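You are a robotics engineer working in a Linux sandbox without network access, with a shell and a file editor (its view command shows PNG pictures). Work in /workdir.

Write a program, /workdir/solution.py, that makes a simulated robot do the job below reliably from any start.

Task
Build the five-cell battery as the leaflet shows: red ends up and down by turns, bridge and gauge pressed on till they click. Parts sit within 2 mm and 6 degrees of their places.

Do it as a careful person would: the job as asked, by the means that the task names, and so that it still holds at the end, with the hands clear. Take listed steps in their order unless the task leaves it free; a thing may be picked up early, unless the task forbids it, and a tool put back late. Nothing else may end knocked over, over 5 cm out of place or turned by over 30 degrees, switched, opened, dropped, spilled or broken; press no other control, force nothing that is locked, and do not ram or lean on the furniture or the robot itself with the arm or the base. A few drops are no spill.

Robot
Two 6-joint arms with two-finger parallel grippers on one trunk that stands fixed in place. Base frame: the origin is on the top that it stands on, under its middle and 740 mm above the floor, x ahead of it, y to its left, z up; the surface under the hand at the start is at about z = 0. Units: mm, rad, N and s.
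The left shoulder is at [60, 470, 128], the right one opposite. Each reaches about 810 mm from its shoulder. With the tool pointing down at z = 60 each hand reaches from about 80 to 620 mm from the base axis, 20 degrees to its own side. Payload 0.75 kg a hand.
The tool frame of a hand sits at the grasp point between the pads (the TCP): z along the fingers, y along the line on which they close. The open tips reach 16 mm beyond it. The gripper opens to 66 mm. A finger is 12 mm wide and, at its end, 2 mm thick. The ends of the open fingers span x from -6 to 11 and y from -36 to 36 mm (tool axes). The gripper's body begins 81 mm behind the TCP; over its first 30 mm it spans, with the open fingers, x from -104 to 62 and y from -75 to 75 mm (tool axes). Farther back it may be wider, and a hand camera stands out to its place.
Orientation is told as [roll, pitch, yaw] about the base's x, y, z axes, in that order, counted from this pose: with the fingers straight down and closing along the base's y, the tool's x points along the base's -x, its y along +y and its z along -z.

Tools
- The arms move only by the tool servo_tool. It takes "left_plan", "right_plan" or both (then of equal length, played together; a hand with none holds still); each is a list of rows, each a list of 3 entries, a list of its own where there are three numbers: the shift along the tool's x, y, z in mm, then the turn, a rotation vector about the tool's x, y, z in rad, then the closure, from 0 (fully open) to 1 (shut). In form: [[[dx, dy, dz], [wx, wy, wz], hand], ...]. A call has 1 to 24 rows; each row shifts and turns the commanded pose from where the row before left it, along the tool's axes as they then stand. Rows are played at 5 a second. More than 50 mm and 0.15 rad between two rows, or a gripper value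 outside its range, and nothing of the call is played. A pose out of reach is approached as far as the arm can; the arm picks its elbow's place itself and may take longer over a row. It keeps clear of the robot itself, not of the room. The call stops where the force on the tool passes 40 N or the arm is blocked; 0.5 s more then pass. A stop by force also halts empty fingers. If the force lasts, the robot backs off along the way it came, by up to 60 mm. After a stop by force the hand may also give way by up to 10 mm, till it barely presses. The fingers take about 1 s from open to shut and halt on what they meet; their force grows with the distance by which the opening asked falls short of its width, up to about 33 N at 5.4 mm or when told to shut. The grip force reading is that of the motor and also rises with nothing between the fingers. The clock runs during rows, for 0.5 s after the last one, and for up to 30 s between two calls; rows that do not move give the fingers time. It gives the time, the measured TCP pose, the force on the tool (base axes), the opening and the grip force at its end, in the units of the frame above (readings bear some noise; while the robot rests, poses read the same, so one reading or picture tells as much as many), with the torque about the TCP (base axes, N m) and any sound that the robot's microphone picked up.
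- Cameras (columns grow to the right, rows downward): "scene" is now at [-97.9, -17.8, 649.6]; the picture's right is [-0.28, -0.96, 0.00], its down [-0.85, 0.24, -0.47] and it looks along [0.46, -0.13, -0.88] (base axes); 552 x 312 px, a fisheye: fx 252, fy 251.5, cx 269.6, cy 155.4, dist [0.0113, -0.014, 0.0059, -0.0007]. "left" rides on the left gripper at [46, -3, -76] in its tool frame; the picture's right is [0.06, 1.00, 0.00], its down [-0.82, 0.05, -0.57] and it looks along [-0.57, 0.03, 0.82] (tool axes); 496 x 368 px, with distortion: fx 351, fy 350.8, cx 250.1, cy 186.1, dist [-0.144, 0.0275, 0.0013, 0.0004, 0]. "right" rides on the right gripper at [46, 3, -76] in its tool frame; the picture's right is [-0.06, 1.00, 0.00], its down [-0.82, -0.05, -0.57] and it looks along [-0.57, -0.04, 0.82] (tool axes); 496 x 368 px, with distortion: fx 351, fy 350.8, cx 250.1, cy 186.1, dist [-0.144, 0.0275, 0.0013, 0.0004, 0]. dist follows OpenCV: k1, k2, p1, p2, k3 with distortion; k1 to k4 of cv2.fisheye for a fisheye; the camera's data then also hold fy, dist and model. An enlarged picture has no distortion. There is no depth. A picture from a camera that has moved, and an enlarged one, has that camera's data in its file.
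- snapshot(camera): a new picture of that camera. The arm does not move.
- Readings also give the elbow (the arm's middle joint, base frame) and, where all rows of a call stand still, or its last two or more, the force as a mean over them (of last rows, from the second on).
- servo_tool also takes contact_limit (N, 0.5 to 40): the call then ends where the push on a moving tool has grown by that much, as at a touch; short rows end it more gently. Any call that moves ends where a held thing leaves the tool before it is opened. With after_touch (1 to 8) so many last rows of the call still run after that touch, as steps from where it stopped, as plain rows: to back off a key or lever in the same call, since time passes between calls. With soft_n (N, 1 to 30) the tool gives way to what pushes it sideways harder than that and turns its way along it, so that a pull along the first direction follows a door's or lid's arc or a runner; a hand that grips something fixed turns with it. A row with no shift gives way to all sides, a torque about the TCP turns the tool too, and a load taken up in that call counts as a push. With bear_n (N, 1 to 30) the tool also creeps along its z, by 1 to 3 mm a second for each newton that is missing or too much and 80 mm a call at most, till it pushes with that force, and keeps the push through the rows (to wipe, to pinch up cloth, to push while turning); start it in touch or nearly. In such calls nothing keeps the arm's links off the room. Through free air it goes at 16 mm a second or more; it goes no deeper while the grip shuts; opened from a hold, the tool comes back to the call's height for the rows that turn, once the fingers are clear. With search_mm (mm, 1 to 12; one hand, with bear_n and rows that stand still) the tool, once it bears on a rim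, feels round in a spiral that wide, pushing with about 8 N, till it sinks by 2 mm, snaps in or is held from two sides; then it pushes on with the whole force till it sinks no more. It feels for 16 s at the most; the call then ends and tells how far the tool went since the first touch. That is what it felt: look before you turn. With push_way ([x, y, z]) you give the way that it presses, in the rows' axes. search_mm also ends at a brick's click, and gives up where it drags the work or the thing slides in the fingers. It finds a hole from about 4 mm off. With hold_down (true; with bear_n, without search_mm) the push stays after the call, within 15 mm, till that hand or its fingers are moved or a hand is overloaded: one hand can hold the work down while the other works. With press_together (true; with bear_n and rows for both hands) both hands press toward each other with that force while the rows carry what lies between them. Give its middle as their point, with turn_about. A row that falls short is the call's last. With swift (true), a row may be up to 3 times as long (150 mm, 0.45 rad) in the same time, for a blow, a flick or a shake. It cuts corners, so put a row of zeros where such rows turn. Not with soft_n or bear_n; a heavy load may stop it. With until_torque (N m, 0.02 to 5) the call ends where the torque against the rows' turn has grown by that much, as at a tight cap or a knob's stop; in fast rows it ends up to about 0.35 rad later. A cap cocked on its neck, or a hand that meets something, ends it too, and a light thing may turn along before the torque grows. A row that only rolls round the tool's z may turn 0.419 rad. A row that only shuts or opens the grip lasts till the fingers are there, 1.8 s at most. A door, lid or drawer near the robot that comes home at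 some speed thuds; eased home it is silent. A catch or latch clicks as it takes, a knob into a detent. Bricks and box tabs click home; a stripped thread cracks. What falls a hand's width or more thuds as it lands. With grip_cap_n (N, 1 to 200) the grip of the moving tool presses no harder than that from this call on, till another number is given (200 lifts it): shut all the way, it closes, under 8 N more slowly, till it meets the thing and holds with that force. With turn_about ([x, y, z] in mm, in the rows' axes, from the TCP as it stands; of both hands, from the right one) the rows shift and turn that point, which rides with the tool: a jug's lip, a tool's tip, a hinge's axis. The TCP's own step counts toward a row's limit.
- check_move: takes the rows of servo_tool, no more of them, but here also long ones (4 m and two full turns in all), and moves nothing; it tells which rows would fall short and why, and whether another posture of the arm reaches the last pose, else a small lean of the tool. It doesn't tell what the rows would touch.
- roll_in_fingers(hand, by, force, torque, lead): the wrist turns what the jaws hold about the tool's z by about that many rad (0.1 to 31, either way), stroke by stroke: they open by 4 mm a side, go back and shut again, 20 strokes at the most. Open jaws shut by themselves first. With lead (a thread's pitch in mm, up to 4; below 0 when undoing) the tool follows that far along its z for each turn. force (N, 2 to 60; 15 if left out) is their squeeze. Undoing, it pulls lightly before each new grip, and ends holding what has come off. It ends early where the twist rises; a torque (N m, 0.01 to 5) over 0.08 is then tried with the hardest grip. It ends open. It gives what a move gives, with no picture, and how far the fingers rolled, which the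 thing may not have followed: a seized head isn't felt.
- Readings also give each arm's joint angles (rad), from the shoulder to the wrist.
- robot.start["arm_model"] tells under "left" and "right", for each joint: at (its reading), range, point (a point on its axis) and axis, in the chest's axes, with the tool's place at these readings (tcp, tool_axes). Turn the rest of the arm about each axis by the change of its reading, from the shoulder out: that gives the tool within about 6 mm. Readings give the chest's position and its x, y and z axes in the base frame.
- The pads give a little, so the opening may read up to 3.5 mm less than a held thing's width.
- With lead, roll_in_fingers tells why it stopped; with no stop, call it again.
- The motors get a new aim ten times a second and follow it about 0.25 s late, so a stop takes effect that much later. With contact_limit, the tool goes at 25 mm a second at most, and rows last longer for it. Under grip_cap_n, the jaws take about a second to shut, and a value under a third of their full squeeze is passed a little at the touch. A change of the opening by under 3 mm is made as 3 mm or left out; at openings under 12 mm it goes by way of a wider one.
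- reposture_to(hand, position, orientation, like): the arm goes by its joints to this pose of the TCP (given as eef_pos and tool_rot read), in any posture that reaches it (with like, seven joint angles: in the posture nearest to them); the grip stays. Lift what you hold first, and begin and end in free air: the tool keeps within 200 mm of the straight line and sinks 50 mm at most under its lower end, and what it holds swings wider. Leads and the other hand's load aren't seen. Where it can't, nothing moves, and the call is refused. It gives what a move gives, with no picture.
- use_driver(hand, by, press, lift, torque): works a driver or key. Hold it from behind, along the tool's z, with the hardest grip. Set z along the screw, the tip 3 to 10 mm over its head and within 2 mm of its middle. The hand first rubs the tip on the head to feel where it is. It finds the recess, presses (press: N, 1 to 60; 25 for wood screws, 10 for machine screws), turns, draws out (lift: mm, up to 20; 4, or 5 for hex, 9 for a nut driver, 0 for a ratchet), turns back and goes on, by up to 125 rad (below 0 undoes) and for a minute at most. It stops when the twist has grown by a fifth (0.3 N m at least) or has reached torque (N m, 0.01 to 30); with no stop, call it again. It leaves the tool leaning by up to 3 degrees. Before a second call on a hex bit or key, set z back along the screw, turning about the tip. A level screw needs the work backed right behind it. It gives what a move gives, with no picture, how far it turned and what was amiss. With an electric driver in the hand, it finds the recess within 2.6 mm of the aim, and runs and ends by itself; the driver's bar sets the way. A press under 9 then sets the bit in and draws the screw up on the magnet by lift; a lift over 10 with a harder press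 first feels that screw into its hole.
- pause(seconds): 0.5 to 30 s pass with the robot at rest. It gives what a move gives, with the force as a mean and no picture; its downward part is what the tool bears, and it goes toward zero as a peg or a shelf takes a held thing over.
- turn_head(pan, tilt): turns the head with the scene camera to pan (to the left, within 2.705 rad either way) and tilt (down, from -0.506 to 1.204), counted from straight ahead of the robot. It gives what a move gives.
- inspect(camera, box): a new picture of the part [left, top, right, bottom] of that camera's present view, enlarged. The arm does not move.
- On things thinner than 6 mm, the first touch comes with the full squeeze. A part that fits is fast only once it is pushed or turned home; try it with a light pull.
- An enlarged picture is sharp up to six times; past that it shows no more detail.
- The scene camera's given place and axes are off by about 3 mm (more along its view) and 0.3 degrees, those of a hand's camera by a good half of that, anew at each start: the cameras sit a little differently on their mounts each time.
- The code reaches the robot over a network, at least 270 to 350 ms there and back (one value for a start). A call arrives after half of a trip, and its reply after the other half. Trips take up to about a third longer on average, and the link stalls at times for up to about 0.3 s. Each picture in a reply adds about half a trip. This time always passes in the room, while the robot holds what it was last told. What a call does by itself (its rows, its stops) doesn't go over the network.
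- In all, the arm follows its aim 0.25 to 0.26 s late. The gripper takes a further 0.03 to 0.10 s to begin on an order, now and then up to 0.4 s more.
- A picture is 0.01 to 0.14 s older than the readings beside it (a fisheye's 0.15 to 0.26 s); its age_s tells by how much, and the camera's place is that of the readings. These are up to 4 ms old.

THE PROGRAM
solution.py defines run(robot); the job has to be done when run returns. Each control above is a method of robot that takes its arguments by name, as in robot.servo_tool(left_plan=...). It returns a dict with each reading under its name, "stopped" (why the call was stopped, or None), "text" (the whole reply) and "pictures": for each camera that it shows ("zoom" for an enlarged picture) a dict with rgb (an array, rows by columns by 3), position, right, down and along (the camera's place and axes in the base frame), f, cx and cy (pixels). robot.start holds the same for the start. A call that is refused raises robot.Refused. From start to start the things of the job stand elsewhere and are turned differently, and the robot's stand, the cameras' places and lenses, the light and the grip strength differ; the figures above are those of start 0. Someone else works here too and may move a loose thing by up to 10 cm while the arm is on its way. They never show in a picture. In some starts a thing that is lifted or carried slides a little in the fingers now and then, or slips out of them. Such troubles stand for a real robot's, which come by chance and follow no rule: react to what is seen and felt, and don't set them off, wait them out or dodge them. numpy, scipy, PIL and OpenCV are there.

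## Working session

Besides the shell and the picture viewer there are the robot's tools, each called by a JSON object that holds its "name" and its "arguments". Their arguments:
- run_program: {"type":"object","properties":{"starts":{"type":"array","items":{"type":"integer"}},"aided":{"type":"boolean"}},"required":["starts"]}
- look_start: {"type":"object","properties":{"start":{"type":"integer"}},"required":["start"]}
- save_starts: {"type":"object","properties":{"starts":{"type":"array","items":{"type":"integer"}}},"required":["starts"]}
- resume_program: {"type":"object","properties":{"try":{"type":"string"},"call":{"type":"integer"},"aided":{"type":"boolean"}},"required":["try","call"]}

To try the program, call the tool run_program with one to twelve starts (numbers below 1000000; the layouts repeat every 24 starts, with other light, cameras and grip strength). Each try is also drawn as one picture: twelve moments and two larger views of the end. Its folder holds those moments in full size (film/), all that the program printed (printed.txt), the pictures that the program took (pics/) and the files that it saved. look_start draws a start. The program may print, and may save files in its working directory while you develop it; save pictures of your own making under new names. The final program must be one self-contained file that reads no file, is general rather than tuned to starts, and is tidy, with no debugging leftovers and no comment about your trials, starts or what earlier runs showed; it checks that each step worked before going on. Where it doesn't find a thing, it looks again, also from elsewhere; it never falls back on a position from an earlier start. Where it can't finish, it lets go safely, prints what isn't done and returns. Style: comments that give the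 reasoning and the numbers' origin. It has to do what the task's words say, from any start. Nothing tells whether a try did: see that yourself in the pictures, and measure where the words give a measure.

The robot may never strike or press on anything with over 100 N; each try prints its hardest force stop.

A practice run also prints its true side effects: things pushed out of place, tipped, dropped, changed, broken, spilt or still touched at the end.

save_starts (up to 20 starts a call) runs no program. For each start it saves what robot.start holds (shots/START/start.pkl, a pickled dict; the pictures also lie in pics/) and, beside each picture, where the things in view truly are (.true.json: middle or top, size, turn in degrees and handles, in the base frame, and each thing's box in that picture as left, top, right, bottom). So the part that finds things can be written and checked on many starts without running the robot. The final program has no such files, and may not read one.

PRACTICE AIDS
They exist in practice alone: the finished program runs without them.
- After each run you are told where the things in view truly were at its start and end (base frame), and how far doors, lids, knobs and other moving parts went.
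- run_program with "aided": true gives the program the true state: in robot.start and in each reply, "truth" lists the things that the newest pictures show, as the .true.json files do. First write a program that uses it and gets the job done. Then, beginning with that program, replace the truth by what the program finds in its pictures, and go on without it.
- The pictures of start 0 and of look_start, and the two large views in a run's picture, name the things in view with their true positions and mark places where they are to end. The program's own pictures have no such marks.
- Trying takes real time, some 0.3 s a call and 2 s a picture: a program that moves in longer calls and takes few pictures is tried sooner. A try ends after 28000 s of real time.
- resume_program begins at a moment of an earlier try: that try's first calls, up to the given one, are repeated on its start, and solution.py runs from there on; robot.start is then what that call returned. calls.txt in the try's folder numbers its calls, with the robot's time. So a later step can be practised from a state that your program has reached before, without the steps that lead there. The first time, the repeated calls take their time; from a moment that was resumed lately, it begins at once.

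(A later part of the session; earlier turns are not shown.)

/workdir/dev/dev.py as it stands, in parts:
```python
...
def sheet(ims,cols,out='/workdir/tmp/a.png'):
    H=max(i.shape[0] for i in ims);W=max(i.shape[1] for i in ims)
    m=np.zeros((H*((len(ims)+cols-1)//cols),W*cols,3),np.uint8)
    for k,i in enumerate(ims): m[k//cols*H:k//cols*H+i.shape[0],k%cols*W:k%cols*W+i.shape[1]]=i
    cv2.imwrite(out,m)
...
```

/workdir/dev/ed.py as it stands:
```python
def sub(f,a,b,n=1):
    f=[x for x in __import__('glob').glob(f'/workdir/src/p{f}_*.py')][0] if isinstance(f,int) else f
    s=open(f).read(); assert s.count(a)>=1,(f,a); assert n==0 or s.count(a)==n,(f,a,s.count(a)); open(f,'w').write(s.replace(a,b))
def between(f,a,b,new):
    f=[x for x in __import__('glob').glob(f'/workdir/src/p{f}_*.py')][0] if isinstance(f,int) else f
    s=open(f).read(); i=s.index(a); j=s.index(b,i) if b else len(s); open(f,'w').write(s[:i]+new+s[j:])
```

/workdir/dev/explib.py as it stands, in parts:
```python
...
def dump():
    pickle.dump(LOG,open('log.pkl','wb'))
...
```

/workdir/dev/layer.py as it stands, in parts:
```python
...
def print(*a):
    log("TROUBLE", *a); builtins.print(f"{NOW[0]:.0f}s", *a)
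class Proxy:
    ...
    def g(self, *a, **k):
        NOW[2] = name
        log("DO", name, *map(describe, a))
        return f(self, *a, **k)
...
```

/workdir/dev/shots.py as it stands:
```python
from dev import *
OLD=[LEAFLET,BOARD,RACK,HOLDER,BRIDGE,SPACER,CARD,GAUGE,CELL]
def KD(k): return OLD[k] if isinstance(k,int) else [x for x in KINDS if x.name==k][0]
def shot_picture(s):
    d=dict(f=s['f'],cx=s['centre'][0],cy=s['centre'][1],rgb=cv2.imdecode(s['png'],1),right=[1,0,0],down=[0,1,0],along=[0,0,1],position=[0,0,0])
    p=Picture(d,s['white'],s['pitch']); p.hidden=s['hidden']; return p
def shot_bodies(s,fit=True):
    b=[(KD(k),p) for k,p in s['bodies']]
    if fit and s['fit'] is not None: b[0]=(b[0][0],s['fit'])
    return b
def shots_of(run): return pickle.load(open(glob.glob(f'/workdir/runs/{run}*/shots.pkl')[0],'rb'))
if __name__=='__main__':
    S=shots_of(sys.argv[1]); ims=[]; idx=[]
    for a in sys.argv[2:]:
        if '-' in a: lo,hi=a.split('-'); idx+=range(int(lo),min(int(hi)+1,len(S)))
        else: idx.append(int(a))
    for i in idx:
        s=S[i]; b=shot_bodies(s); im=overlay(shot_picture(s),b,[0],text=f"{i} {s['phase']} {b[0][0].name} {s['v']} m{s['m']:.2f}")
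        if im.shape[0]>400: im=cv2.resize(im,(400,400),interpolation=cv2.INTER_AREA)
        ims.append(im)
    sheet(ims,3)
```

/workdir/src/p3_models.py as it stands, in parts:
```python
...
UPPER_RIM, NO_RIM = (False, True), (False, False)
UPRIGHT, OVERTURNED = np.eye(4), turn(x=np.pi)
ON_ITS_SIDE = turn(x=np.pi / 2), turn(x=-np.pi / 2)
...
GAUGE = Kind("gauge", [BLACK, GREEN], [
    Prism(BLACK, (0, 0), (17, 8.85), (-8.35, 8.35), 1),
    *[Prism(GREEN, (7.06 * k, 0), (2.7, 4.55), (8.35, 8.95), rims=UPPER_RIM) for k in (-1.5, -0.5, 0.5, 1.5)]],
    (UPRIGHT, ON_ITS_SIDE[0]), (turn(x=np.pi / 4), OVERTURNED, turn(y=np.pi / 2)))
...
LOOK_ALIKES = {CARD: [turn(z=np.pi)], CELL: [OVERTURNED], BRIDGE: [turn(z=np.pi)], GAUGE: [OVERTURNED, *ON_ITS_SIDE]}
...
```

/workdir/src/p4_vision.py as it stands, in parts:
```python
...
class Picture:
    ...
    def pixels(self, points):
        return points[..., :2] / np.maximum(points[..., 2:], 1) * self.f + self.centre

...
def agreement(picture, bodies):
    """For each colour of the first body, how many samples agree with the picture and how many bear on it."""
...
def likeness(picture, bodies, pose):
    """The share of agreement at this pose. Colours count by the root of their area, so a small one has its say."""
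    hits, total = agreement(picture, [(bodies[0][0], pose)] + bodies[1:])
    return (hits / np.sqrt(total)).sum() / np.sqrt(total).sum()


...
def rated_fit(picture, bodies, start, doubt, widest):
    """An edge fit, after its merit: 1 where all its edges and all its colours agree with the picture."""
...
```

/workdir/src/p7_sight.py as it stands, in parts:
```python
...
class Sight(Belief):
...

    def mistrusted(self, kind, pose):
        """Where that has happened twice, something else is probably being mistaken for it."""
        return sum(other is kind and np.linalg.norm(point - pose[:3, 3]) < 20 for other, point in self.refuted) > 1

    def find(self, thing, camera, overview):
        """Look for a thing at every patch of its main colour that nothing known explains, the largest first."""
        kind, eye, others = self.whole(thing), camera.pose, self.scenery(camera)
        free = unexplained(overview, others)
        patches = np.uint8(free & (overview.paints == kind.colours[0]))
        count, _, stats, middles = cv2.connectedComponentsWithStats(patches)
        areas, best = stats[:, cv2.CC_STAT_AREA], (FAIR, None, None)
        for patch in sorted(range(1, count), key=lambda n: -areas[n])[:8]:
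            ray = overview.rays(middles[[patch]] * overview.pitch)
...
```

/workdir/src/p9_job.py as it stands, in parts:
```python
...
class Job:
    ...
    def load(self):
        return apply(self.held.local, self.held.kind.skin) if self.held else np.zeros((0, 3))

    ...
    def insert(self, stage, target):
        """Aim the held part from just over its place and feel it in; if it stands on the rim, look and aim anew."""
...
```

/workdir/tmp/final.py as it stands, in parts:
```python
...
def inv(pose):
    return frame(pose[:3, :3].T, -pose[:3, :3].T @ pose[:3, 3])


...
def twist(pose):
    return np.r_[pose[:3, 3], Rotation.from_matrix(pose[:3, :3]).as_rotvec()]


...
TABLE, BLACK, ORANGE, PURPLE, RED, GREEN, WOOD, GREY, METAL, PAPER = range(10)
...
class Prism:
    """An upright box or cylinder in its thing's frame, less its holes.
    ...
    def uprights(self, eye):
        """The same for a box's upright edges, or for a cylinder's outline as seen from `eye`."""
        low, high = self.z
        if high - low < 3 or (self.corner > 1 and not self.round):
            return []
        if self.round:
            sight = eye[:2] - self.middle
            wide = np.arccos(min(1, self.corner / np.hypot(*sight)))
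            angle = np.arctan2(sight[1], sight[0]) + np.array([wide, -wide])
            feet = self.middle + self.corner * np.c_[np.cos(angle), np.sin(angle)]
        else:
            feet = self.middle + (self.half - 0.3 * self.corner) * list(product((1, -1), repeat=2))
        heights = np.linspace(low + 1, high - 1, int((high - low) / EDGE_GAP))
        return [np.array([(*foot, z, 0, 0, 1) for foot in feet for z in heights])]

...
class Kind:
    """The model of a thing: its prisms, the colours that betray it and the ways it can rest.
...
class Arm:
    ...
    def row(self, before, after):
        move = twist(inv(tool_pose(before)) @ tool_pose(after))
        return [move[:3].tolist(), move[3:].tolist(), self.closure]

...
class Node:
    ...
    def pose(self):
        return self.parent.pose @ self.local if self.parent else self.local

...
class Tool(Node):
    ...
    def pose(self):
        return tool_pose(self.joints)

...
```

```bash
cd /workdir; grep -v "follow" runs/048_start9/log.txt | awk '{split($1,a,"s"); if (a[1]>=700) print}' | grep -vE "head (parts|rack|cell|bridge|spacer|holder)|hand (cell|card|spacer|bridge)|STATE|offsets" | cut -c1-190 | head -110
```

```text
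706s c453 NOTE height 0.30 [0.22 0.41]
711s c456 TEXT servo_tool ['heard: snap']
711s c456 DO release
716s c459 DO verify the bridge bridge@[ 293. -188.   78.] up[-0.01 -0.01  1.  ]
716s c461   #260 hand holder True m0.95 q0.95 n1 moved [-0.5 -0.5 -0.3] [-0.   0.2 -0. ] sig [1.2 1.2 0.9]
716s c461 NOTE seat error [-0.26 -0.24 -0.04 -0.    0.01  0.  ]
716s c461 DO carry_out the gauge
716s c468 DO pick gauge@[ 226. -507.   10.] up[ 0.24 -0.97  0.06] cost 14.3 skew 0 w17.4 at [-0. -2. -0.] dir [-0. -1. -0.]
727s c470   #262 hand gauge True m0.90 q0.93 n2 moved [-2.4  6.6 -1.3] [ 2.7 -0.4 -0.5] sig [3.5 2.6 3.5]
729s c472   #263 hand gauge True m0.88 q0.91 n1 moved [-0.6  1.9 -0.2] [ 0.6  0.1 -0. ] sig [0.7 1.8 0.4]
738s c477 DO put_down @[ 140. -130.    9.] up[-0.87 -0.5   0.  ]
747s c479   #264 head gauge None m0.00 q0.00 n0 moved [0. 0. 0.] [0. 0. 0.] sig [3.2 3.4 2.3]
747s c480   #265 hand gauge True m0.87 q0.83 n1 moved [-1.1 -1.1 -0.1] [-0.2 -0.4 -0.6] sig [2.3 2.6 0.8]
753s c483 DO release
758s c487   #266 hand gauge False m0.87 q0.92 n1 moved [-0.3  2.8  0.4] [-1.   0.3 -0.3] sig [3.1 1.6 3.1]
758s c489   #267 hand gauge True m0.89 q0.88 n1 moved [-0.   0.4 -0. ] [ 0.1 -0.   0.1] sig [20.1  4.3 20.2]
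758s c489 TROUBLE A setback: the gauge is not where it was.
758s c489 DO withdraw
768s c492 DO take_stock
768s c493   #268 head leaflet True m0.90 q0.81 n1 moved [ 1.7 -1.5 -7.3] [ 0.  -0.1  0. ] sig [3.4 1.6 3.5]
768s c497   #272 head gauge True m0.84 q0.81 n1 moved [ 7.1 14.2 -2.2] [1.4 2.5 1.7] sig [3.7 1.3 3.7]
768s c497 DO carry_out the gauge
768s c497 DO pick gauge@[ 140. -129.    9.] up[ 0.84  0.54 -0.02] cost 14.1 skew 0 w17.4 at [-0. -2. -0.] dir [-0. -1. -0.]
777s c499   #273 hand gauge True m0.89 q0.92 n1 moved [-0.4  2.9 -0.9] [-0.5 -2.4 -0.8] sig [3.8 2.8 3.8]
780s c501   #274 hand gauge True m0.86 q0.88 n1 moved [0.4 0.5 0.1] [-0.1  0.1 -0.5] sig [0.8 1.9 0.4]
786s c504 DO put_down @[ 140. -130.    9.] up[-0.87 -0.5   0.  ]
796s c507   #275 head gauge None m0.00 q0.00 n0 moved [0. 0. 0.] [0. 0. 0.] sig [3.4 3.1 2.4]
796s c508   #276 hand gauge True m0.82 q0.86 n1 moved [-0.1 -0.6  0.3] [-0.3 -0.2 -0.4] sig [2.3 2.7 0.8]
808s c515 DO release
812s c519   #277 hand gauge True m0.81 q0.90 n1 moved [-1.7  1.5 -0.7] [ 0.1  0.1 -0.7] sig [3.1 1.6 3. ]
812s c519 DO pick gauge@[ 141. -127.    9.] up[-0.87 -0.5  -0.01] cost 10.5 skew 0 w34 at [-0. -1.  1.] dir [-0.  -0.6 -0.8]
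820s c521   #278 hand gauge False m0.57 q0.62 n82 moved [ 1.2 -5.6 -1.6] [0.8 0.1 1.9] sig [4.1 2.6 3.6]
820s c527   #279 hand gauge True m0.83 q0.80 n60 moved [-10.9   3.8 -14.8] [ 0.7 -5.6 -5. ] sig [20.5  9.7 18.4]
820s c527 TROUBLE A setback: the gauge is not where it was.
820s c527 DO withdraw
846s c530 DO take_stock
846s c531   #280 head leaflet True m0.90 q0.82 n1 moved [ 1.6 -1.4 -6.8] [-0. -0.  0.] sig [3.4 1.6 3.5]
846s c535   #284 head gauge False m0.69 q0.64 n79 moved [11.9 19.1 26.1] [-1.7 -2.2 -5.9] sig [5.7 4.6 8.9]
846s c536   #285 head gauge False m0.31 q0.58 n10 moved [ 14.6  29.  -47.9] [-0.9 -0.2 -0.2] sig [1.5 1.6 1.3]
846s c539 DO carry_out the gauge
858s c551   #286 hand gauge True m0.78 q0.83 n82 moved [0.  0.  0.1] [-0.  -0.1  0. ] sig [19.6  9.9 20.6]
858s c551 DO pick gauge@[ 477. -499.   16.] up[-0.18 -0.95 -0.23] cost 32.0 skew -0.4 w34 at [-0. -2. -1.] dir [-0.   -0.94 -0.34]
885s c553   #287 hand gauge False m0.38 q0.27 n84 moved [19.6 -6.4 13.7] [ -3.9 -11.3  -1. ] sig [19.4  8.1  6.5]
885s c559   #288 hand gauge True m0.68 q0.51 n84 moved [-0.6  0.   0.1] [-0.  0. -0.] sig [20.5  5.5 20.6]
885s c559 TROUBLE A setback: the gauge is not where it was.
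885s c559 DO withdraw
908s c562 DO take_stock
908s c563   #289 head leaflet True m0.90 q0.82 n1 moved [ 1.7 -0.5 -7.5] [-0.   0.3  0.2] sig [3.4 1.6 3.4]
908s c567   #293 head gauge False m0.22 q0.43 n72 moved [61.3 70.1 44. ] [  8.1 -15.5  -1.4] sig [7.1 1.4 6.6]
908s c568   #294 head gauge False m0.37 q0.61 n11 moved [ 0.3 -5.  -0.6] [-1.8 -0.9 -0.5] sig [1.5 1.6 1.3]
908s c571 DO calibrate
920s c574   #296 hand holder True m0.80 q0.80 n5 moved [-0.1  0.1 12.3] [0.1 0.6 0.3] sig [14.7 14.8  7. ]
926s c577   #306 hand holder True m0.96 q0.96 n1 moved [ 1.4  1.1 -1.8] [-0.1 -0.3 -0.5] sig [1.8 1.4 1.8]
935s c581   #316 hand holder True m0.87 q0.75 n1 moved [ 2.1 -0.6 -1.4] [-0.  -0.6  0.4] sig [2.2 1.9 1.8]
935s c581 DO carry_out the gauge
941s c590   #325 hand gauge True m0.80 q0.83 n19 moved [-0.1 -0.  -0.2] [-0. -0.  0.] sig [18.9  9.5 19.9]
941s c592 DO pick gauge@[ 481. -499.   16.] up[-0.18 -0.96 -0.24] cost 32.9 skew -0.4 w34 at [-0. -2. -1.] dir [-0.   -0.94 -0.34]
963s c594   #326 hand gauge False m0.44 q0.27 n84 moved [24.1 -8.6 10.9] [ -4.1 -12.3  -1.7] sig [19.   7.9  5.1]
963s c598 TROUBLE A setback: the gauge is not where it was.
963s c598 DO withdraw
979s c601 DO take_stock
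979s c602   #327 head leaflet True m0.90 q0.81 n1 moved [ 1.4 -1.1 -6.7] [0. 0. 0.] sig [3.4 1.6 3.4]
979s c606   #331 head gauge False m0.41 q0.64 n10 moved [-1.9 -9.6  6.5] [-1.7 -1.8 -1.3] sig [1.5 1.6 1.3]
979s c608 DO carry_out the gauge
1005s c628   #332 hand gauge True m0.72 q0.63 n81 moved [-3.2 -0.8 -1.2] [-0.2  0.1 -1.9] sig [19.2 20.9  9.1]
1005s c632 DO pick gauge@[256. -53.  19.] up[ 0.   -0.31 -0.95] cost 48.4 skew 0 w17.8 at [ 1. -0.  2.] dir [ 0.34 -0.    0.94]
1046s c634   #333 hand gauge False m0.40 q0.36 n83 moved [ 4.   1.1 -1.5] [0.4 1.9 0.9] sig [8.1 5.6 3.5]
1046s c642 TROUBLE A setback: the gauge is not where it was.
1046s c642 DO withdraw
1072s c645 DO take_stock
1072s c646   #334 head leaflet True m0.90 q0.81 n1 moved [ 1.4 -1.2 -6. ] [0. 0. 0.] sig [3.4 1.6 3.4]
1072s c650   #338 head gauge False m0.41 q0.64 n13 moved [-1.5 -8.7  5.2] [-1.6 -1.6 -1.2] sig [1.6 1.6 1.3]
1072s c653 DO carry_out the gauge
1099s c673   #339 hand gauge True m0.70 q0.60 n83 moved [-3.  -1.1 -0.6] [0.3 0.2 1.5] sig [19.3 21.1  9.5]
1099s c675 DO pick gauge@[255. -55.  19.] up[-0.01 -0.31 -0.95] cost 47.4 skew 0 w17.8 at [ 1. -0.  2.] dir [ 0.34 -0.    0.94]
1131s c677   #340 hand gauge False m0.42 q0.33 n84 moved [13.4  1.4 -5.3] [ 0.7 -1.9  4.8] sig [8.5 6.1 3.9]
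1131s c685 TROUBLE A setback: the gauge is not where it was.
1131s c685 DO withdraw
1158s c688 DO take_stock
1158s c689   #341 head leaflet True m0.90 q0.81 n1 moved [ 1.3 -1.1 -5.6] [-0. -0.  0.] sig [3.4 1.6 3.4]
1158s c693   #345 head gauge False m0.41 q0.64 n13 moved [-1.7 -9.2  5.9] [-1.5 -1.8 -1.4] sig [1.6 1.6 1.3]
1158s c696 DO carry_out the gauge
1256s c757   #346 head gauge True m0.78 q0.69 n84 moved [-21.8  -4.2 -22. ] [ 1.  -1.8  1.3] sig [19.5  6.3 20. ]
1256s c757 DO pick gauge@[ 286. -253.   18.] up[-0.08 -1.    0.02] cost 17.3 skew -0.4 w34 at [-0. -2.  2.] dir [-0.   -0.77 -0.64]
1256s c757 WAY tried 33 gaps [25 25 25 25 25 25 25 25 25 25 25 25 25 25 25]
1277s c760   #347 hand gauge False m0.44 q0.32 n84 moved [ 3.5 -0.3  9. ] [9.9 7.6 5. ] sig [7.4 5.3 6. ]
1277s c766 TROUBLE A setback: the gauge is not where it was.
1277s c766 DO withdraw
1300s c769 DO take_stock
1300s c770   #348 head leaflet True m0.90 q0.81 n1 moved [ 1.3 -1.1 -5.3] [-0. -0.  0.] sig [3.4 1.6 3.4]
1300s c774   #352 head gauge False m0.39 q0.63 n13 moved [-1.7 -9.4  6.1] [-1.4 -1.7 -1.3] sig [1.6 1.7 1.3]
1300s c776 DO calibrate
1307s c779   #354 hand holder True m0.87 q0.78 n1 moved [-0.3  0.2  4. ] [ 0.1  0.2 -0.2] sig [14.7 14.8  7. ]
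1313s c782   #364 hand holder True m0.99 q0.99 n1 moved [-0.8  0.4 -0.2] [ 0.   0.2 -0.1] sig [1.8 1.4 1.6]
1322s c786   #374 hand holder True m0.87 q0.75 n1 moved [ 0.9  0.5 -2.7] [-0.  -0.3  0.2] sig [2.2 1.9 1.7]
1322s c786 DO carry_out the gauge
1390s c838   #383 hand gauge True m0.77 q0.84 n82 moved [-0.1  0.   0.1] [-0. -0.  0.] sig [19.5  8.8 20.1]
1390s c842 DO pick gauge@[ 497. -499.   14.] up[-0.17 -0.96 -0.2 ] cost 60.8 skew 0 w17.4 at [ 2. -2. -0.] dir [ 0.71 -0.71 -0.  ]
1413s c844   #384 hand gauge True m0.68 q0.53 n84 moved [ 4.2  0.6 -5.1] [-1.1  2.5 -0.9] sig [19.4  7.2  4.3]
1416s c846   #385 hand gauge False m0.34 q0.00 n83 moved [0. 0. 0.] [0. 0. 0.] sig [8.9 3.5 1.3]
1416s c848 TROUBLE A setback: the gauge is not where it was.
1416s c848 DO withdraw
1426s c851 DO take_stock
1426s c852   #386 head leaflet True m0.88 q0.79 n7 moved [-18.7   7.3 -19.5] [-0.3  2.8  1.2] sig [3.4 1.6 3.4]
1426s c856   #390 head gauge False m0.43 q0.65 n9 moved [-1.5 -8.7  5.2] [-1.8 -1.6 -1.2] sig [1.5 1.6 1.2]
1426s c859 DO carry_out the gauge
1435s c872   #391 hand gauge True m0.71 q0.84 n84 moved [ 0.1 -0.   0.1] [-0.  -0.1 -0. ] sig [19.  11.7 19.2]
1435s c875 DO pick gauge@[ 326. -633.   16.] up[ 0.   -0.93  0.37] cost 27.7 skew 0 w34 at [-0. -2.  1.] dir [-0.   -0.94  0.34]
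1463s c877   #392 hand gauge False m0.54 q0.73 n84 moved [-21.4  -8.9   1.3] [-3.6 -1.4 -0.2] sig [18.9  8.7  4.8]
1463s c880 TROUBLE A setback: the gauge is not where it was.
```

```bash
cd /workdir/dev; python shots.py 048_start9 262 263 265 266 267 272 273 277 278 && cp ../tmp/a.png ../tmp/b.png; python shots.py 048_start9 279 284 286 287 332 346 383 384 391
```

```text
(no output)
```

View /workdir/tmp/b.png

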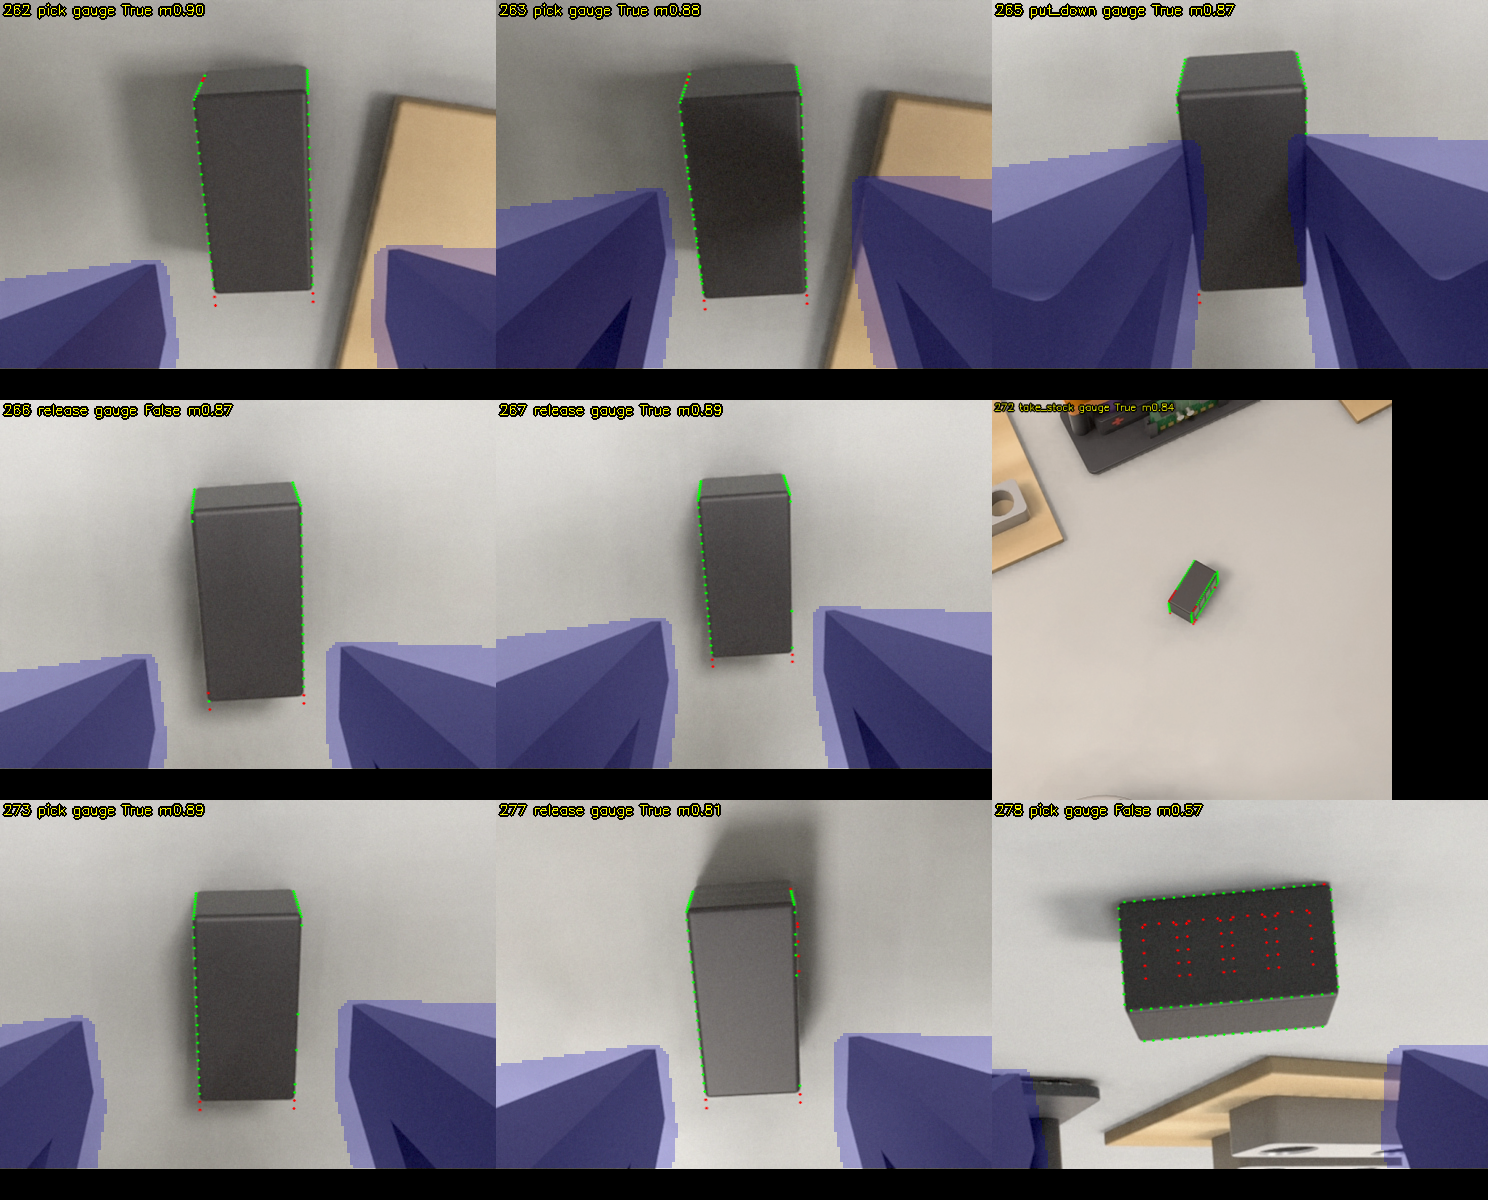

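View /workdir/tmp/a.png

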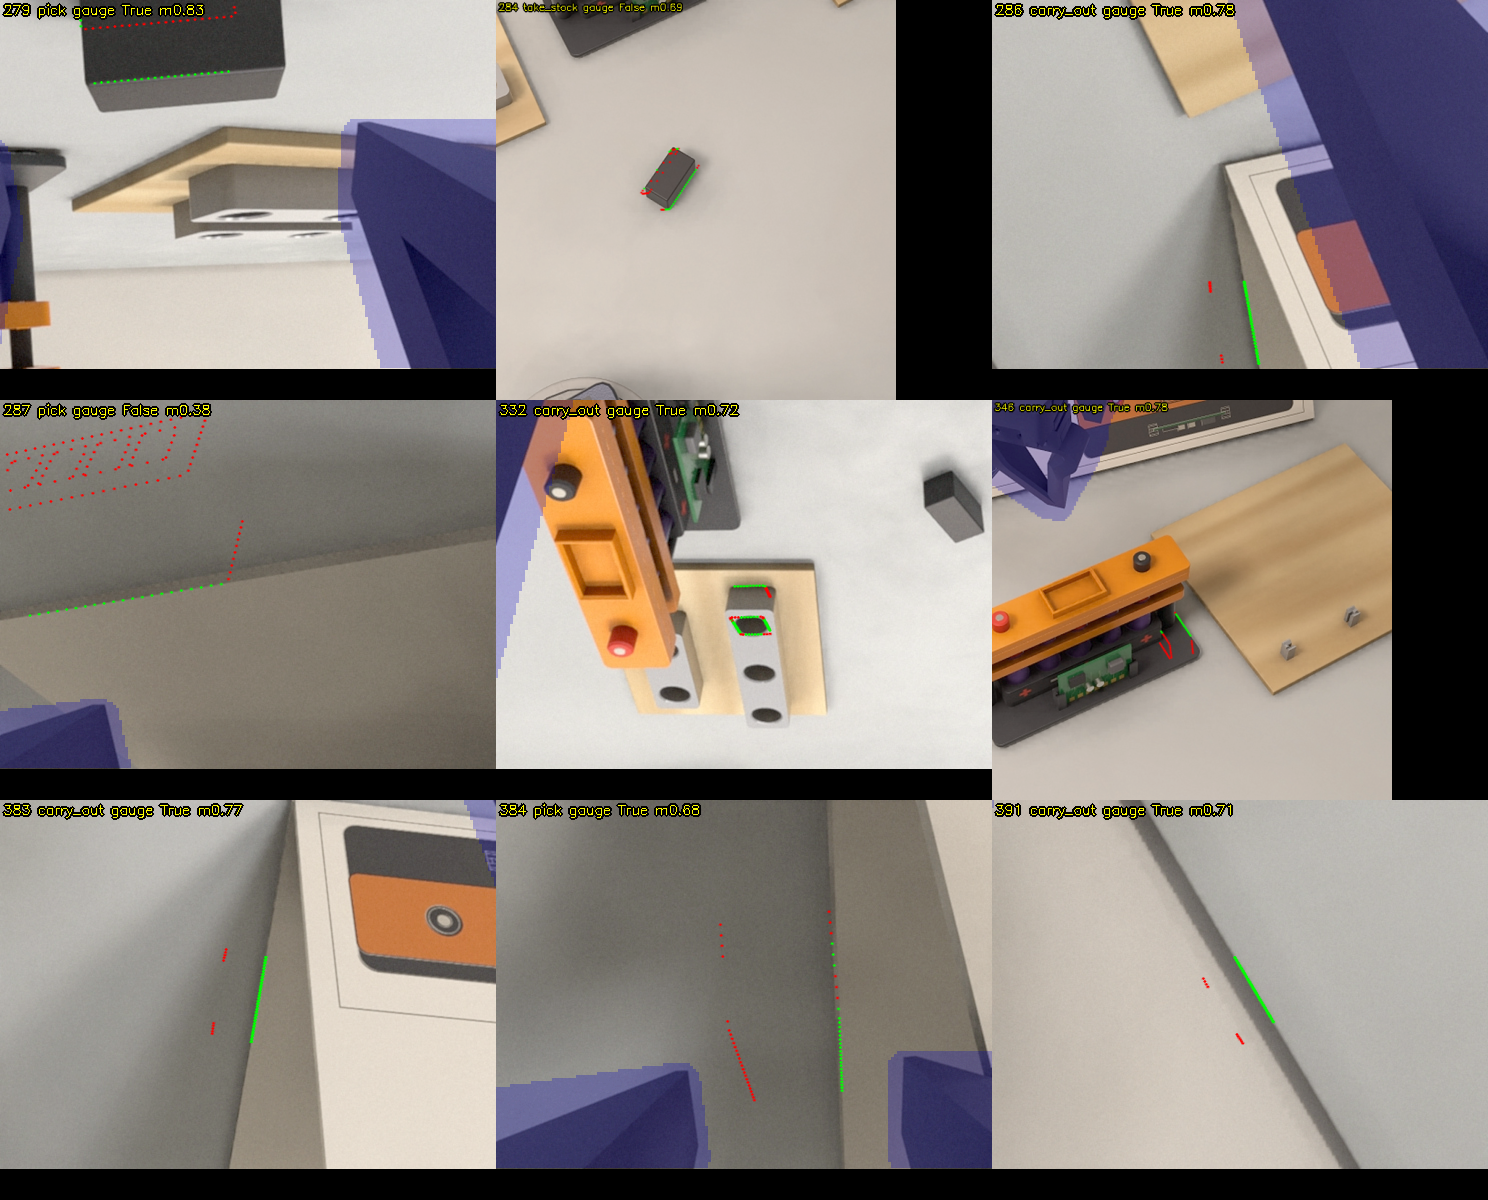

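```bash
cd /workdir/dev; cat > /tmp/q.py <<'E'
import sys; sys.path.insert(0,'/workdir/dev')
from shots import *
S=shots_of('048_start9'); ims=[]
for i in (262,266,267,272,273,277,278,284):
    s=S[i]; pic=shot_picture(s); b=shot_bodies(s)
    print(i,[ (np.round(likeness(pic,b,b[0][1]@t),2), *agreement(pic,[(GAUGE,b[0][1]@t)]+b[1:])) for t in [UPRIGHT,OVERTURNED]])
    if i in (266,272,284):
        c=pic.pixels(b[0][1][:3,3]); r=int(30*pic.f/b[0][1][2,3])
        im=cv2.getRectSubPix((255*(pic.rgb/255)**0.6).astype(np.uint8)[:,:,::-1].copy(),(2*r,2*r),(float(c[0]),float(c[1]))); ims.append(cv2.resize(im,(450,450),interpolation=cv2.INTER_CUBIC))
sheet(ims,3)
E
python /tmp/q.py; ls /workdir/dev
```

```text
262 [(np.float64(0.87), array([2617.,    0.]), array([2970.,    1.])), (np.float64(0.76), array([2617.,    0.]), array([2970.,   78.]))]
266 [(np.float64(0.82), array([2437.,    0.]), array([2655.,   38.])), (np.float64(0.84), array([2437.,    0.]), array([2626.,   31.]))]
267 [(np.float64(0.9), array([1737.,    0.]), array([1886.,    1.])), (np.float64(0.82), array([1737.,    0.]), array([1902.,   24.]))]
272 [(np.float64(0.85), array([356.,   0.]), array([357.,  10.])), (np.float64(0.97), array([339.,   8.]), array([340.,  10.]))]
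273 [(np.float64(0.87), array([2411.,    0.]), array([2597.,   13.])), (np.float64(0.81), array([2411.,    0.]), array([2639.,   44.]))]
277 [(np.float64(0.72), array([2094.,    0.]), array([2560.,   44.])), (np.float64(0.76), array([2094.,    0.]), array([2530.,   17.]))]
278 [(np.float64(0.51), array([2383.,    0.]), array([3049.,  877.])), (np.float64(0.97), array([3259.,    0.]), array([3294.,    1.]))]
284 [(np.float64(0.75), array([340.,   0.]), array([345.,  34.])), (np.float64(0.94), array([373.,   0.]), array([378.,   1.]))]
an1.py
an2.py
chk1.py
chk2.py
core0.py
dbg.py
dev.py
dims1.py
dims2.py
dims3.py
dims4.py
dims5.py
ed.py
explib.py
fit1.py
fit2.py
fit3.py
fit4.py
grip1.py
kin0.py
layer.py
lint.py
plan.py
reach.py
reach2.py
reach3.py
reach4.py
reach5.py
reach6.py
refit.py
shots.py
show.py
st.py
surv.py
t1.py
zz.py
```

View /workdir/tmp/a.png

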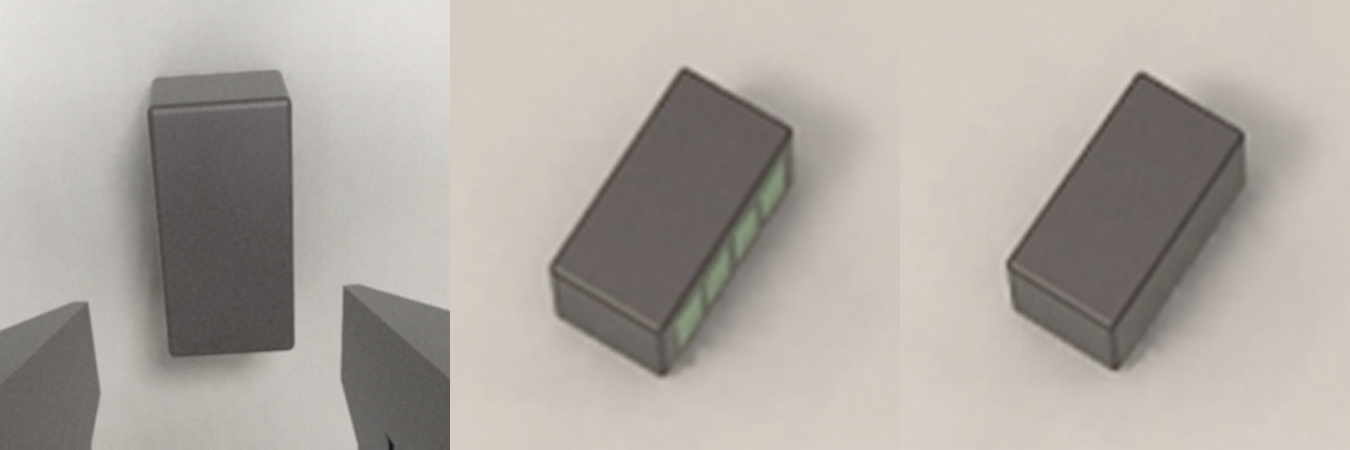

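```bash
cd /workdir/dev; nproc; cat > /tmp/g.py <<'E'
import sys,os; os.environ['OMP_NUM_THREADS']='1'; os.environ['OPENBLAS_NUM_THREADS']='1'; sys.path.insert(0,'/workdir/dev')
import dev, shots
from shots import *
from multiprocessing import Pool
cv2.setNumThreads(1)
def gauge(corner,top,half=(17,8.85),z=8.35):
    return Kind("gauge",[BLACK,GREEN],[Prism(BLACK,(0,0),half,(-z,z),corner),*[Prism(GREEN,(7.06*k,0),(2.7,4.55),(z,top),rims=UPPER_RIM) for k in (-1.5,-.5,.5,1.5)]])
V=[gauge(1,8.95),gauge(0,8.95),gauge(0,8.6),gauge(0,8.6,(16.8,8.8))]
def work(run):
    out=[]
    for i,s in enumerate(shots_of(run)):
        if s['bodies'][0][0]!='gauge' or s['fit'] is None or not s['v']: continue
        pic=shot_picture(s); b=shot_bodies(s,False); row=[]
        for K in V:
            dev.GAUGE=K; dev.LOOK_ALIKES[K]=[OVERTURNED,*ON_ITS_SIDE]
            bb=[(K,b[0][1])]+b[1:]
            m,f=rated_fit(pic,bb,s['fit'],s['S']+np.diag([.3,.3,.3,.01,.01,.01])**2,5)
            if f is None: row.append([0]*10); continue
            l=likeness(pic,bb,f.pose); gap=max(likeness(pic,bb,f.pose@t) for t in dev.LOOK_ALIKES[K])-l
            row.append([m,f.quality,l,gap,*twist(inv(s['fit'])@f.pose)])
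        out.append((run,i,s['cam'],s['phase'],np.array(row)))
    return out
runs=[os.path.basename(os.path.dirname(p)) for p in sorted(glob.glob('/workdir/runs/03[68]*/shots.pkl')+glob.glob('/workdir/runs/04[48]*/shots.pkl'))]
with Pool(4) as p: R=sum(p.map(work,runs),[])
pickle.dump(R,open('/tmp/g.pkl','wb'))
for cam in ('hand','head'):
  for ph in sorted({r[3] for r in R}):
    A=np.array([r[4] for r in R if r[2]==cam and r[3]==ph and r[0]!='048_start9'])
    if len(A)<5: continue
    print(cam,ph,len(A))
    for k in range(len(V)): print('   ',k,'m',np.percentile(A[:,k,0],[0,5,50]),'q',np.percentile(A[:,k,1],[0,5,50]),'gap',np.percentile(A[:,k,3],[95,100]),'rms move',np.sqrt((A[:,k,4:7]**2).mean(0)))
for r in R:
    if r[0]=='048_start9': print(r[1:4],r[4][:,0],r[4][:,3])
E
python /tmp/g.py
```

```text
2
hand insert 100
    0 m [0.65 0.83 0.94] q [0.58 0.76 0.96] gap [-0.48 -0.47] rms move [0.21 0.48 0.7 ]
    1 m [0.65 0.83 0.93] q [0.57 0.76 0.95] gap [-0.48 -0.47] rms move [0.22 0.52 0.76]
    2 m [0.65 0.84 0.93] q [0.67 0.76 0.94] gap [-0.48 -0.46] rms move [0.22 0.51 0.65]
    3 m [0.65 0.84 0.94] q [0.71 0.76 0.95] gap [-0.48 -0.47] rms move [0.25 0.49 0.73]
hand pick 157
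    0 m [0.43 0.71 0.93] q [0.4  0.65 0.96] gap [0.05 0.14] rms move [0.43 1.35 0.61]
    1 m [0.45 0.71 0.91] q [0.33 0.6  0.92] gap [0.05 0.13] rms move [0.26 1.57 0.78]
    2 m [0.52 0.7  0.93] q [0.36 0.58 0.93] gap [0.01 0.07] rms move [0.25 1.57 0.77]
    3 m [0.57 0.72 0.94] q [0.35 0.62 0.95] gap [0.01 0.08] rms move [0.33 1.63 0.95]
hand put_down 17
    0 m [0.81 0.83 0.91] q [0.65 0.72 0.9 ] gap [0.07 0.08] rms move [0.09 0.19 0.03]
    1 m [0.75 0.78 0.86] q [0.62 0.66 0.84] gap [0.07 0.08] rms move [0.57 0.38 0.14]
    2 m [0.73 0.78 0.87] q [0.56 0.63 0.83] gap [0.07 0.09] rms move [0.48 0.65 0.4 ]
    3 m [0.73 0.81 0.87] q [0.56 0.69 0.93] gap [0.07 0.09] rms move [0.4  0.61 0.42]
hand release 18
    0 m [0.6  0.72 0.86] q [0.68 0.68 0.79] gap [0.09 0.1 ] rms move [0.35 3.13 0.2 ]
    1 m [0.67 0.71 0.88] q [0.64 0.69 0.82] gap [0.09 0.1 ] rms move [0.29 3.56 0.24]
    2 m [0.51 0.56 0.88] q [0.56 0.63 0.81] gap [0.03 0.08] rms move [0.22 3.67 0.3 ]
    3 m [0.51 0.6  0.89] q [0.65 0.65 0.81] gap [0.03 0.08] rms move [0.31 3.45 0.53]
hand verify 46
    0 m [0.58 0.64 0.93] q [0.55 0.65 0.95] gap [-0.46 -0.32] rms move [0.13 0.19 0.52]
    1 m [0.6  0.69 0.89] q [0.56 0.65 0.86] gap [-0.46 -0.32] rms move [0.11 0.2  0.5 ]
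    2 m [0.59 0.64 0.9 ] q [0.55 0.65 0.87] gap [-0.46 -0.32] rms move [0.14 0.22 0.56]
    3 m [0.53 0.62 0.88] q [0.54 0.6  0.84] gap [-0.46 -0.32] rms move [0.17 0.26 0.71]
head insert 32
    0 m [0.   0.49 0.79] q [0.   0.42 0.87] gap [0. 0.] rms move [10.96  6.85 14.28]
    1 m [0.   0.53 0.84] q [0.   0.51 0.9 ] gap [0. 0.] rms move [11.01  6.82 14.3 ]
    2 m [0.   0.54 0.84] q [0.   0.51 0.9 ] gap [0. 0.] rms move [11.02  6.82 14.28]
    3 m [0.   0.53 0.84] q [0.   0.5  0.91] gap [0. 0.] rms move [10.99  6.82 14.29]
head put_down 5
    0 m [0.81 0.82 0.92] q [0.91 0.91 0.94] gap [-0.23 -0.2 ] rms move [2.58 8.41 6.4 ]
    1 m [0.85 0.85 0.86] q [0.77 0.78 0.94] gap [-0.23 -0.2 ] rms move [2.6  8.42 6.42]
    2 m [0.75 0.78 0.94] q [0.86 0.88 0.96] gap [-0.23 -0.21] rms move [2.98 8.42 6.14]
    3 m [0.86 0.87 0.94] q [0.94 0.94 0.96] gap [-0.23 -0.2 ] rms move [3.16 8.41 6.44]
head take_stock 189
    0 m [0.   0.78 0.95] q [0.   0.66 0.97] gap [0. 0.] rms move [4.62 5.55 6.57]
    1 m [0.   0.77 0.95] q [0.   0.64 0.97] gap [0. 0.] rms move [4.65 5.64 6.54]
    2 m [0.   0.77 0.95] q [0.   0.63 0.97] gap [0. 0.] rms move [4.67 5.63 6.53]
    3 m [0.   0.76 0.96] q [0.   0.61 0.97] gap [0. 0.] rms move [4.69 5.52 6.54]
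head verify 44
    0 m [0.7  0.78 0.87] q [0.67 0.71 0.89] gap [-0.41 -0.22] rms move [11.42  2.81 13.85]
    1 m [0.64 0.72 0.82] q [0.58 0.66 0.82] gap [-0.41 -0.22] rms move [11.39  2.86 13.83]
    2 m [0.68 0.75 0.84] q [0.66 0.67 0.86] gap [-0.4  -0.22] rms move [11.42  2.85 13.8 ]
    3 m [0.68 0.74 0.85] q [0.66 0.68 0.84] gap [-0.4  -0.22] rms move [11.42  2.87 13.8 ]
(12, 'head', 'take_stock') [0.95 0.96 0.96 0.96] [0. 0. 0. 0.]
(73, 'head', 'take_stock') [0.95 0.95 0.95 0.94] [0. 0. 0. 0.]
(123, 'head', 'take_stock') [0.95 0.95 0.95 0.95] [0. 0. 0. 0.]
(189, 'head', 'take_stock') [0.95 0.95 0.95 0.95] [0. 0. 0. 0.]
(205, 'head', 'take_stock') [0.95 0.95 0.95 0.95] [0. 0. 0. 0.]
(218, 'head', 'take_stock') [0.95 0.95 0.95 0.95] [0. 0. 0. 0.]
(262, 'hand', 'pick') [0.88 0.85 0.85 0.86] [0.   0.01 0.01 0.  ]
(263, 'hand', 'pick') [0.89 0.8  0.82 0.83] [0.02 0.03 0.   0.01]
(265, 'hand', 'put_down') [0.89 0.83 0.84 0.84] [0.02 0.01 0.   0.  ]
(267, 'hand', 'release') [0.89 0.88 0.89 0.9 ] [0.01 0.02 0.01 0.01]
(272, 'head', 'take_stock') [0.9  0.86 0.86 0.87] [0.1  0.1  0.1  0.12]
(273, 'hand', 'pick') [0.89 0.83 0.87 0.89] [0.06 0.06 0.01 0.  ]
(274, 'hand', 'pick') [0.87 0.81 0.87 0.89] [0.08 0.09 0.01 0.01]
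(276, 'hand', 'put_down') [0.83 0.75 0.77 0.78] [0.03 0.03 0.   0.  ]
(277, 'hand', 'release') [0.82 0.76 0.78 0.78] [0.1  0.1  0.05 0.05]
(279, 'hand', 'pick') [0.83 0.77 0.77 0.75] [-0.  0.  0. -0.]
(286, 'hand', 'carry_out') [0.78 0.68 0.55 0.63] [0.08 0.05 0.04 0.04]
(288, 'hand', 'pick') [0.68 0.61 0.61 0.61] [-0. -0. -0.  0.]
(325, 'hand', 'carry_out') [0.74 0.67 0.56 0.56] [0.06 0.06 0.04 0.04]
(332, 'hand', 'carry_out') [0.7  0.67 0.67 0.67] [-0.    0.    0.    0.01]
(339, 'hand', 'carry_out') [0.7  0.64 0.64 0.64] [-0.    0.02  0.02 -0.01]
(346, 'head', 'carry_out') [0.82 0.82 0.82 0.77] [0.01 0.   0.   0.  ]
(383, 'hand', 'carry_out') [0.71 0.59 0.55 0.54] [0.05 0.05 0.01 0.01]
(384, 'hand', 'pick') [0.66 0.58 0.59 0.59] [0.04 0.04 0.01 0.01]
(391, 'hand', 'carry_out') [0.71 0.4  0.34 0.34] [ 0.01  0.01 -0.01 -0.01]
```

```bash
cd /workdir; python - <<'E'
import sys,pickle; sys.path.insert(0,'/workdir/dev')
import numpy as np
from ed import *
R=pickle.load(open('/tmp/g.pkl','rb'))
for r in R:
    if r[2]=='hand' and r[0]!='048_start9' and min(r[4][0,0],r[4][2,0])<0.68: print(r[:4],r[4][:,0].round(2),r[4][:,1].round(2),r[4][:,2].round(2))
sub(2,'if high - low < 3 or (self.corner > 1 and not self.round):','if high - low < 3 or (self.corner and not self.round):')
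sub(2,'feet = self.middle + (self.half - 0.3 * self.corner) * list(product((1, -1), repeat=2))','feet = self.middle + self.half * list(product((1, -1), repeat=2))')
sub(3,'Prism(BLACK, (0, 0), (17, 8.85), (-8.35, 8.35), 1),','Prism(BLACK, (0, 0), (17, 8.85), (-8.35, 8.35)),')
sub(3,'(8.35, 8.95), rims','(8.35, 8.6), rims')
between(7,'    def mistrusted(self','    def find(self','''    def mistrust(self, kind, pose):
        """What a fit's merit is cut by: where a thing could not be had, something else may be mistaken for it."""
        return 0.1 * sum(other is kind and np.linalg.norm(point - pose[:3, 3]) < 20 for other, point in self.refuted)

''')
E
sed -n '/def refute/,/def search/p' src/p7*; cat dev/ed.py
```

```text
('036_start49', 185, 'hand', 'verify') [0.62 0.62 0.63 0.6 ] [0.67 0.66 0.69 0.63] [0.57 0.57 0.57 0.57]
('036_start53', 175, 'hand', 'release') [0.6  0.67 0.57 0.61] [0.68 0.81 0.56 0.65] [0.53 0.51 0.58 0.58]
('036_start55', 199, 'hand', 'press') [0.63 0.6  0.59 0.57] [0.49 0.44 0.43 0.38] [0.76 0.76 0.76 0.76]
('036_start55', 205, 'hand', 'pick') [0.65 0.66 0.65 0.63] [0.46 0.47 0.46 0.42] [0.85 0.84 0.84 0.84]
('036_start55', 206, 'hand', 'pick') [0.64 0.61 0.63 0.62] [0.4  0.33 0.38 0.36] [0.89 0.89 0.87 0.87]
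('036_start60', 176, 'hand', 'pick') [0.66 0.83 0.83 0.81] [0.44 0.73 0.73 0.69] [0.89 0.93 0.93 0.92]
('038_start63', 179, 'hand', 'pick') [0.43 0.45 0.62 0.58] [0.66 0.67 0.78 0.75] [0.15 0.2  0.14 0.14]
('044_start73', 276, 'hand', 'verify') [0.62 0.69 0.59 0.55] [0.78 0.83 0.76 0.69] [0.41 0.41 0.4  0.4 ]
('044_start74', 257, 'hand', 'pick') [0.61 0.55 0.52 0.61] [0.72 0.62 0.56 0.74] [0.5  0.48 0.47 0.49]
('044_start77', 234, 'hand', 'release') [0.88 0.86 0.51 0.51] [0.96 0.94 0.65 0.65] [0.42 0.41 0.37 0.37]
('044_start79', 219, 'hand', 'pick') [0.62 0.61 0.62 0.63] [0.64 0.54 0.56 0.59] [0.59 0.68 0.68 0.68]
('044_start83', 267, 'hand', 'insert') [0.65 0.65 0.65 0.65] [0.71 0.71 0.73 0.73] [0.58 0.58 0.58 0.58]
('048_start0', 224, 'hand', 'insert') [0.68 0.67 0.87 0.85] [0.58 0.57 0.91 0.86] [0.78 0.77 0.83 0.83]
('048_start0', 230, 'hand', 'verify') [0.58 0.6  0.6  0.53] [0.65 0.69 0.69 0.55] [0.5 0.5 0.5 0.5]
('048_start23', 204, 'hand', 'pick') [0.73 0.71 0.68 0.72] [0.65 0.61 0.58 0.66] [0.81 0.8  0.78 0.78]
('048_start5', 207, 'hand', 'pick') [0.77 0.65 0.57 0.57] [0.76 0.54 0.36 0.35] [0.78 0.77 0.77 0.78]
    def refute(self, thing):
        """Forget where a thing was taken to be, and note that it could not be had there."""
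        self.refuted.append((thing.kind, thing.pose[:3, 3]))
        thing.local = None

    def mistrust(self, kind, pose):
        """What a fit's merit is cut by: where a thing could not be had, something else may be mistaken for it."""
        return 0.1 * sum(other is kind and np.linalg.norm(point - pose[:3, 3]) < 20 for other, point in self.refuted)

    def find(self, thing, camera, overview):
        """Look for a thing at every patch of its main colour that nothing known explains, the largest first."""
        kind, eye, others = self.whole(thing), camera.pose, self.scenery(camera)
        free = unexplained(overview, others)
        patches = np.uint8(free & (overview.paints == kind.colours[0]))
        count, _, stats, middles = cv2.connectedComponentsWithStats(patches)
        areas, best = stats[:, cv2.CC_STAT_AREA], (FAIR, None, None)
        for patch in sorted(range(1, count), key=lambda n: -areas[n])[:8]:
            ray = overview.rays(middles[[patch]] * overview.pitch)
            way = eye[:3, :3] @ ray[0]
            spot = eye[:3, 3] + way * (20 - eye[2, 3]) / way[2]
            if best[0] < GOOD and areas[patch] > kind.radius / 8 and (in_area(spot) or kind is LEAFLET):
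                picture = self.photograph(camera, spot + 1.4 * kind.radius * BALL)
                places = [(spot, self.floor_under(spot[None])[0])]
                behind = eye[:3, 3] + way * min(cast(others, ray)[0][0], 1e4)
                if behind[2] > 15 and kind.lean > 0.1 and in_area(behind):      # it may lie on top of what is there
                    places.append((behind + way * 9 / way[2], behind[2]))
                for place in places if picture else ():
                    merit, pose = self.search(kind, camera, picture, *place)
                    if merit > best[0] and not self.mistrusted(thing.kind, pose):
                        best = merit, pose, picture
        _, pose, picture = best
        if picture is not None:
            # The card's plain back does not show its top. But it topples over its long edge, which keeps its heading.
            if kind is CARD and pose[2, 1] > 0.5 and pose[:3, 0] @ thing.heading < 0:
                pose = pose @ turn(y=np.pi)
            self.put(thing, None, pose, resting_doubt(kind, pose, 20))
            if not self.measure(picture, camera, thing, 4):
                thing.local = None
            elif kind.lean > 0.1:
                self.settle(thing)

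    def search(self, kind, camera, picture, spot, floor):
def sub(f,a,b,n=1):
    f=[x for x in __import__('glob').glob(f'/workdir/src/p{f}_*.py')][0] if isinstance(f,int) else f
    s=open(f).read(); assert s.count(a)>=1,(f,a); assert n==0 or s.count(a)==n,(f,a,s.count(a)); open(f,'w').write(s.replace(a,b))
def between(f,a,b,new):
    f=[x for x in __import__('glob').glob(f'/workdir/src/p{f}_*.py')][0] if isinstance(f,int) else f
    s=open(f).read(); i=s.index(a); j=s.index(b,i) if b else len(s); open(f,'w').write(s[:i]+new+s[j:])
```

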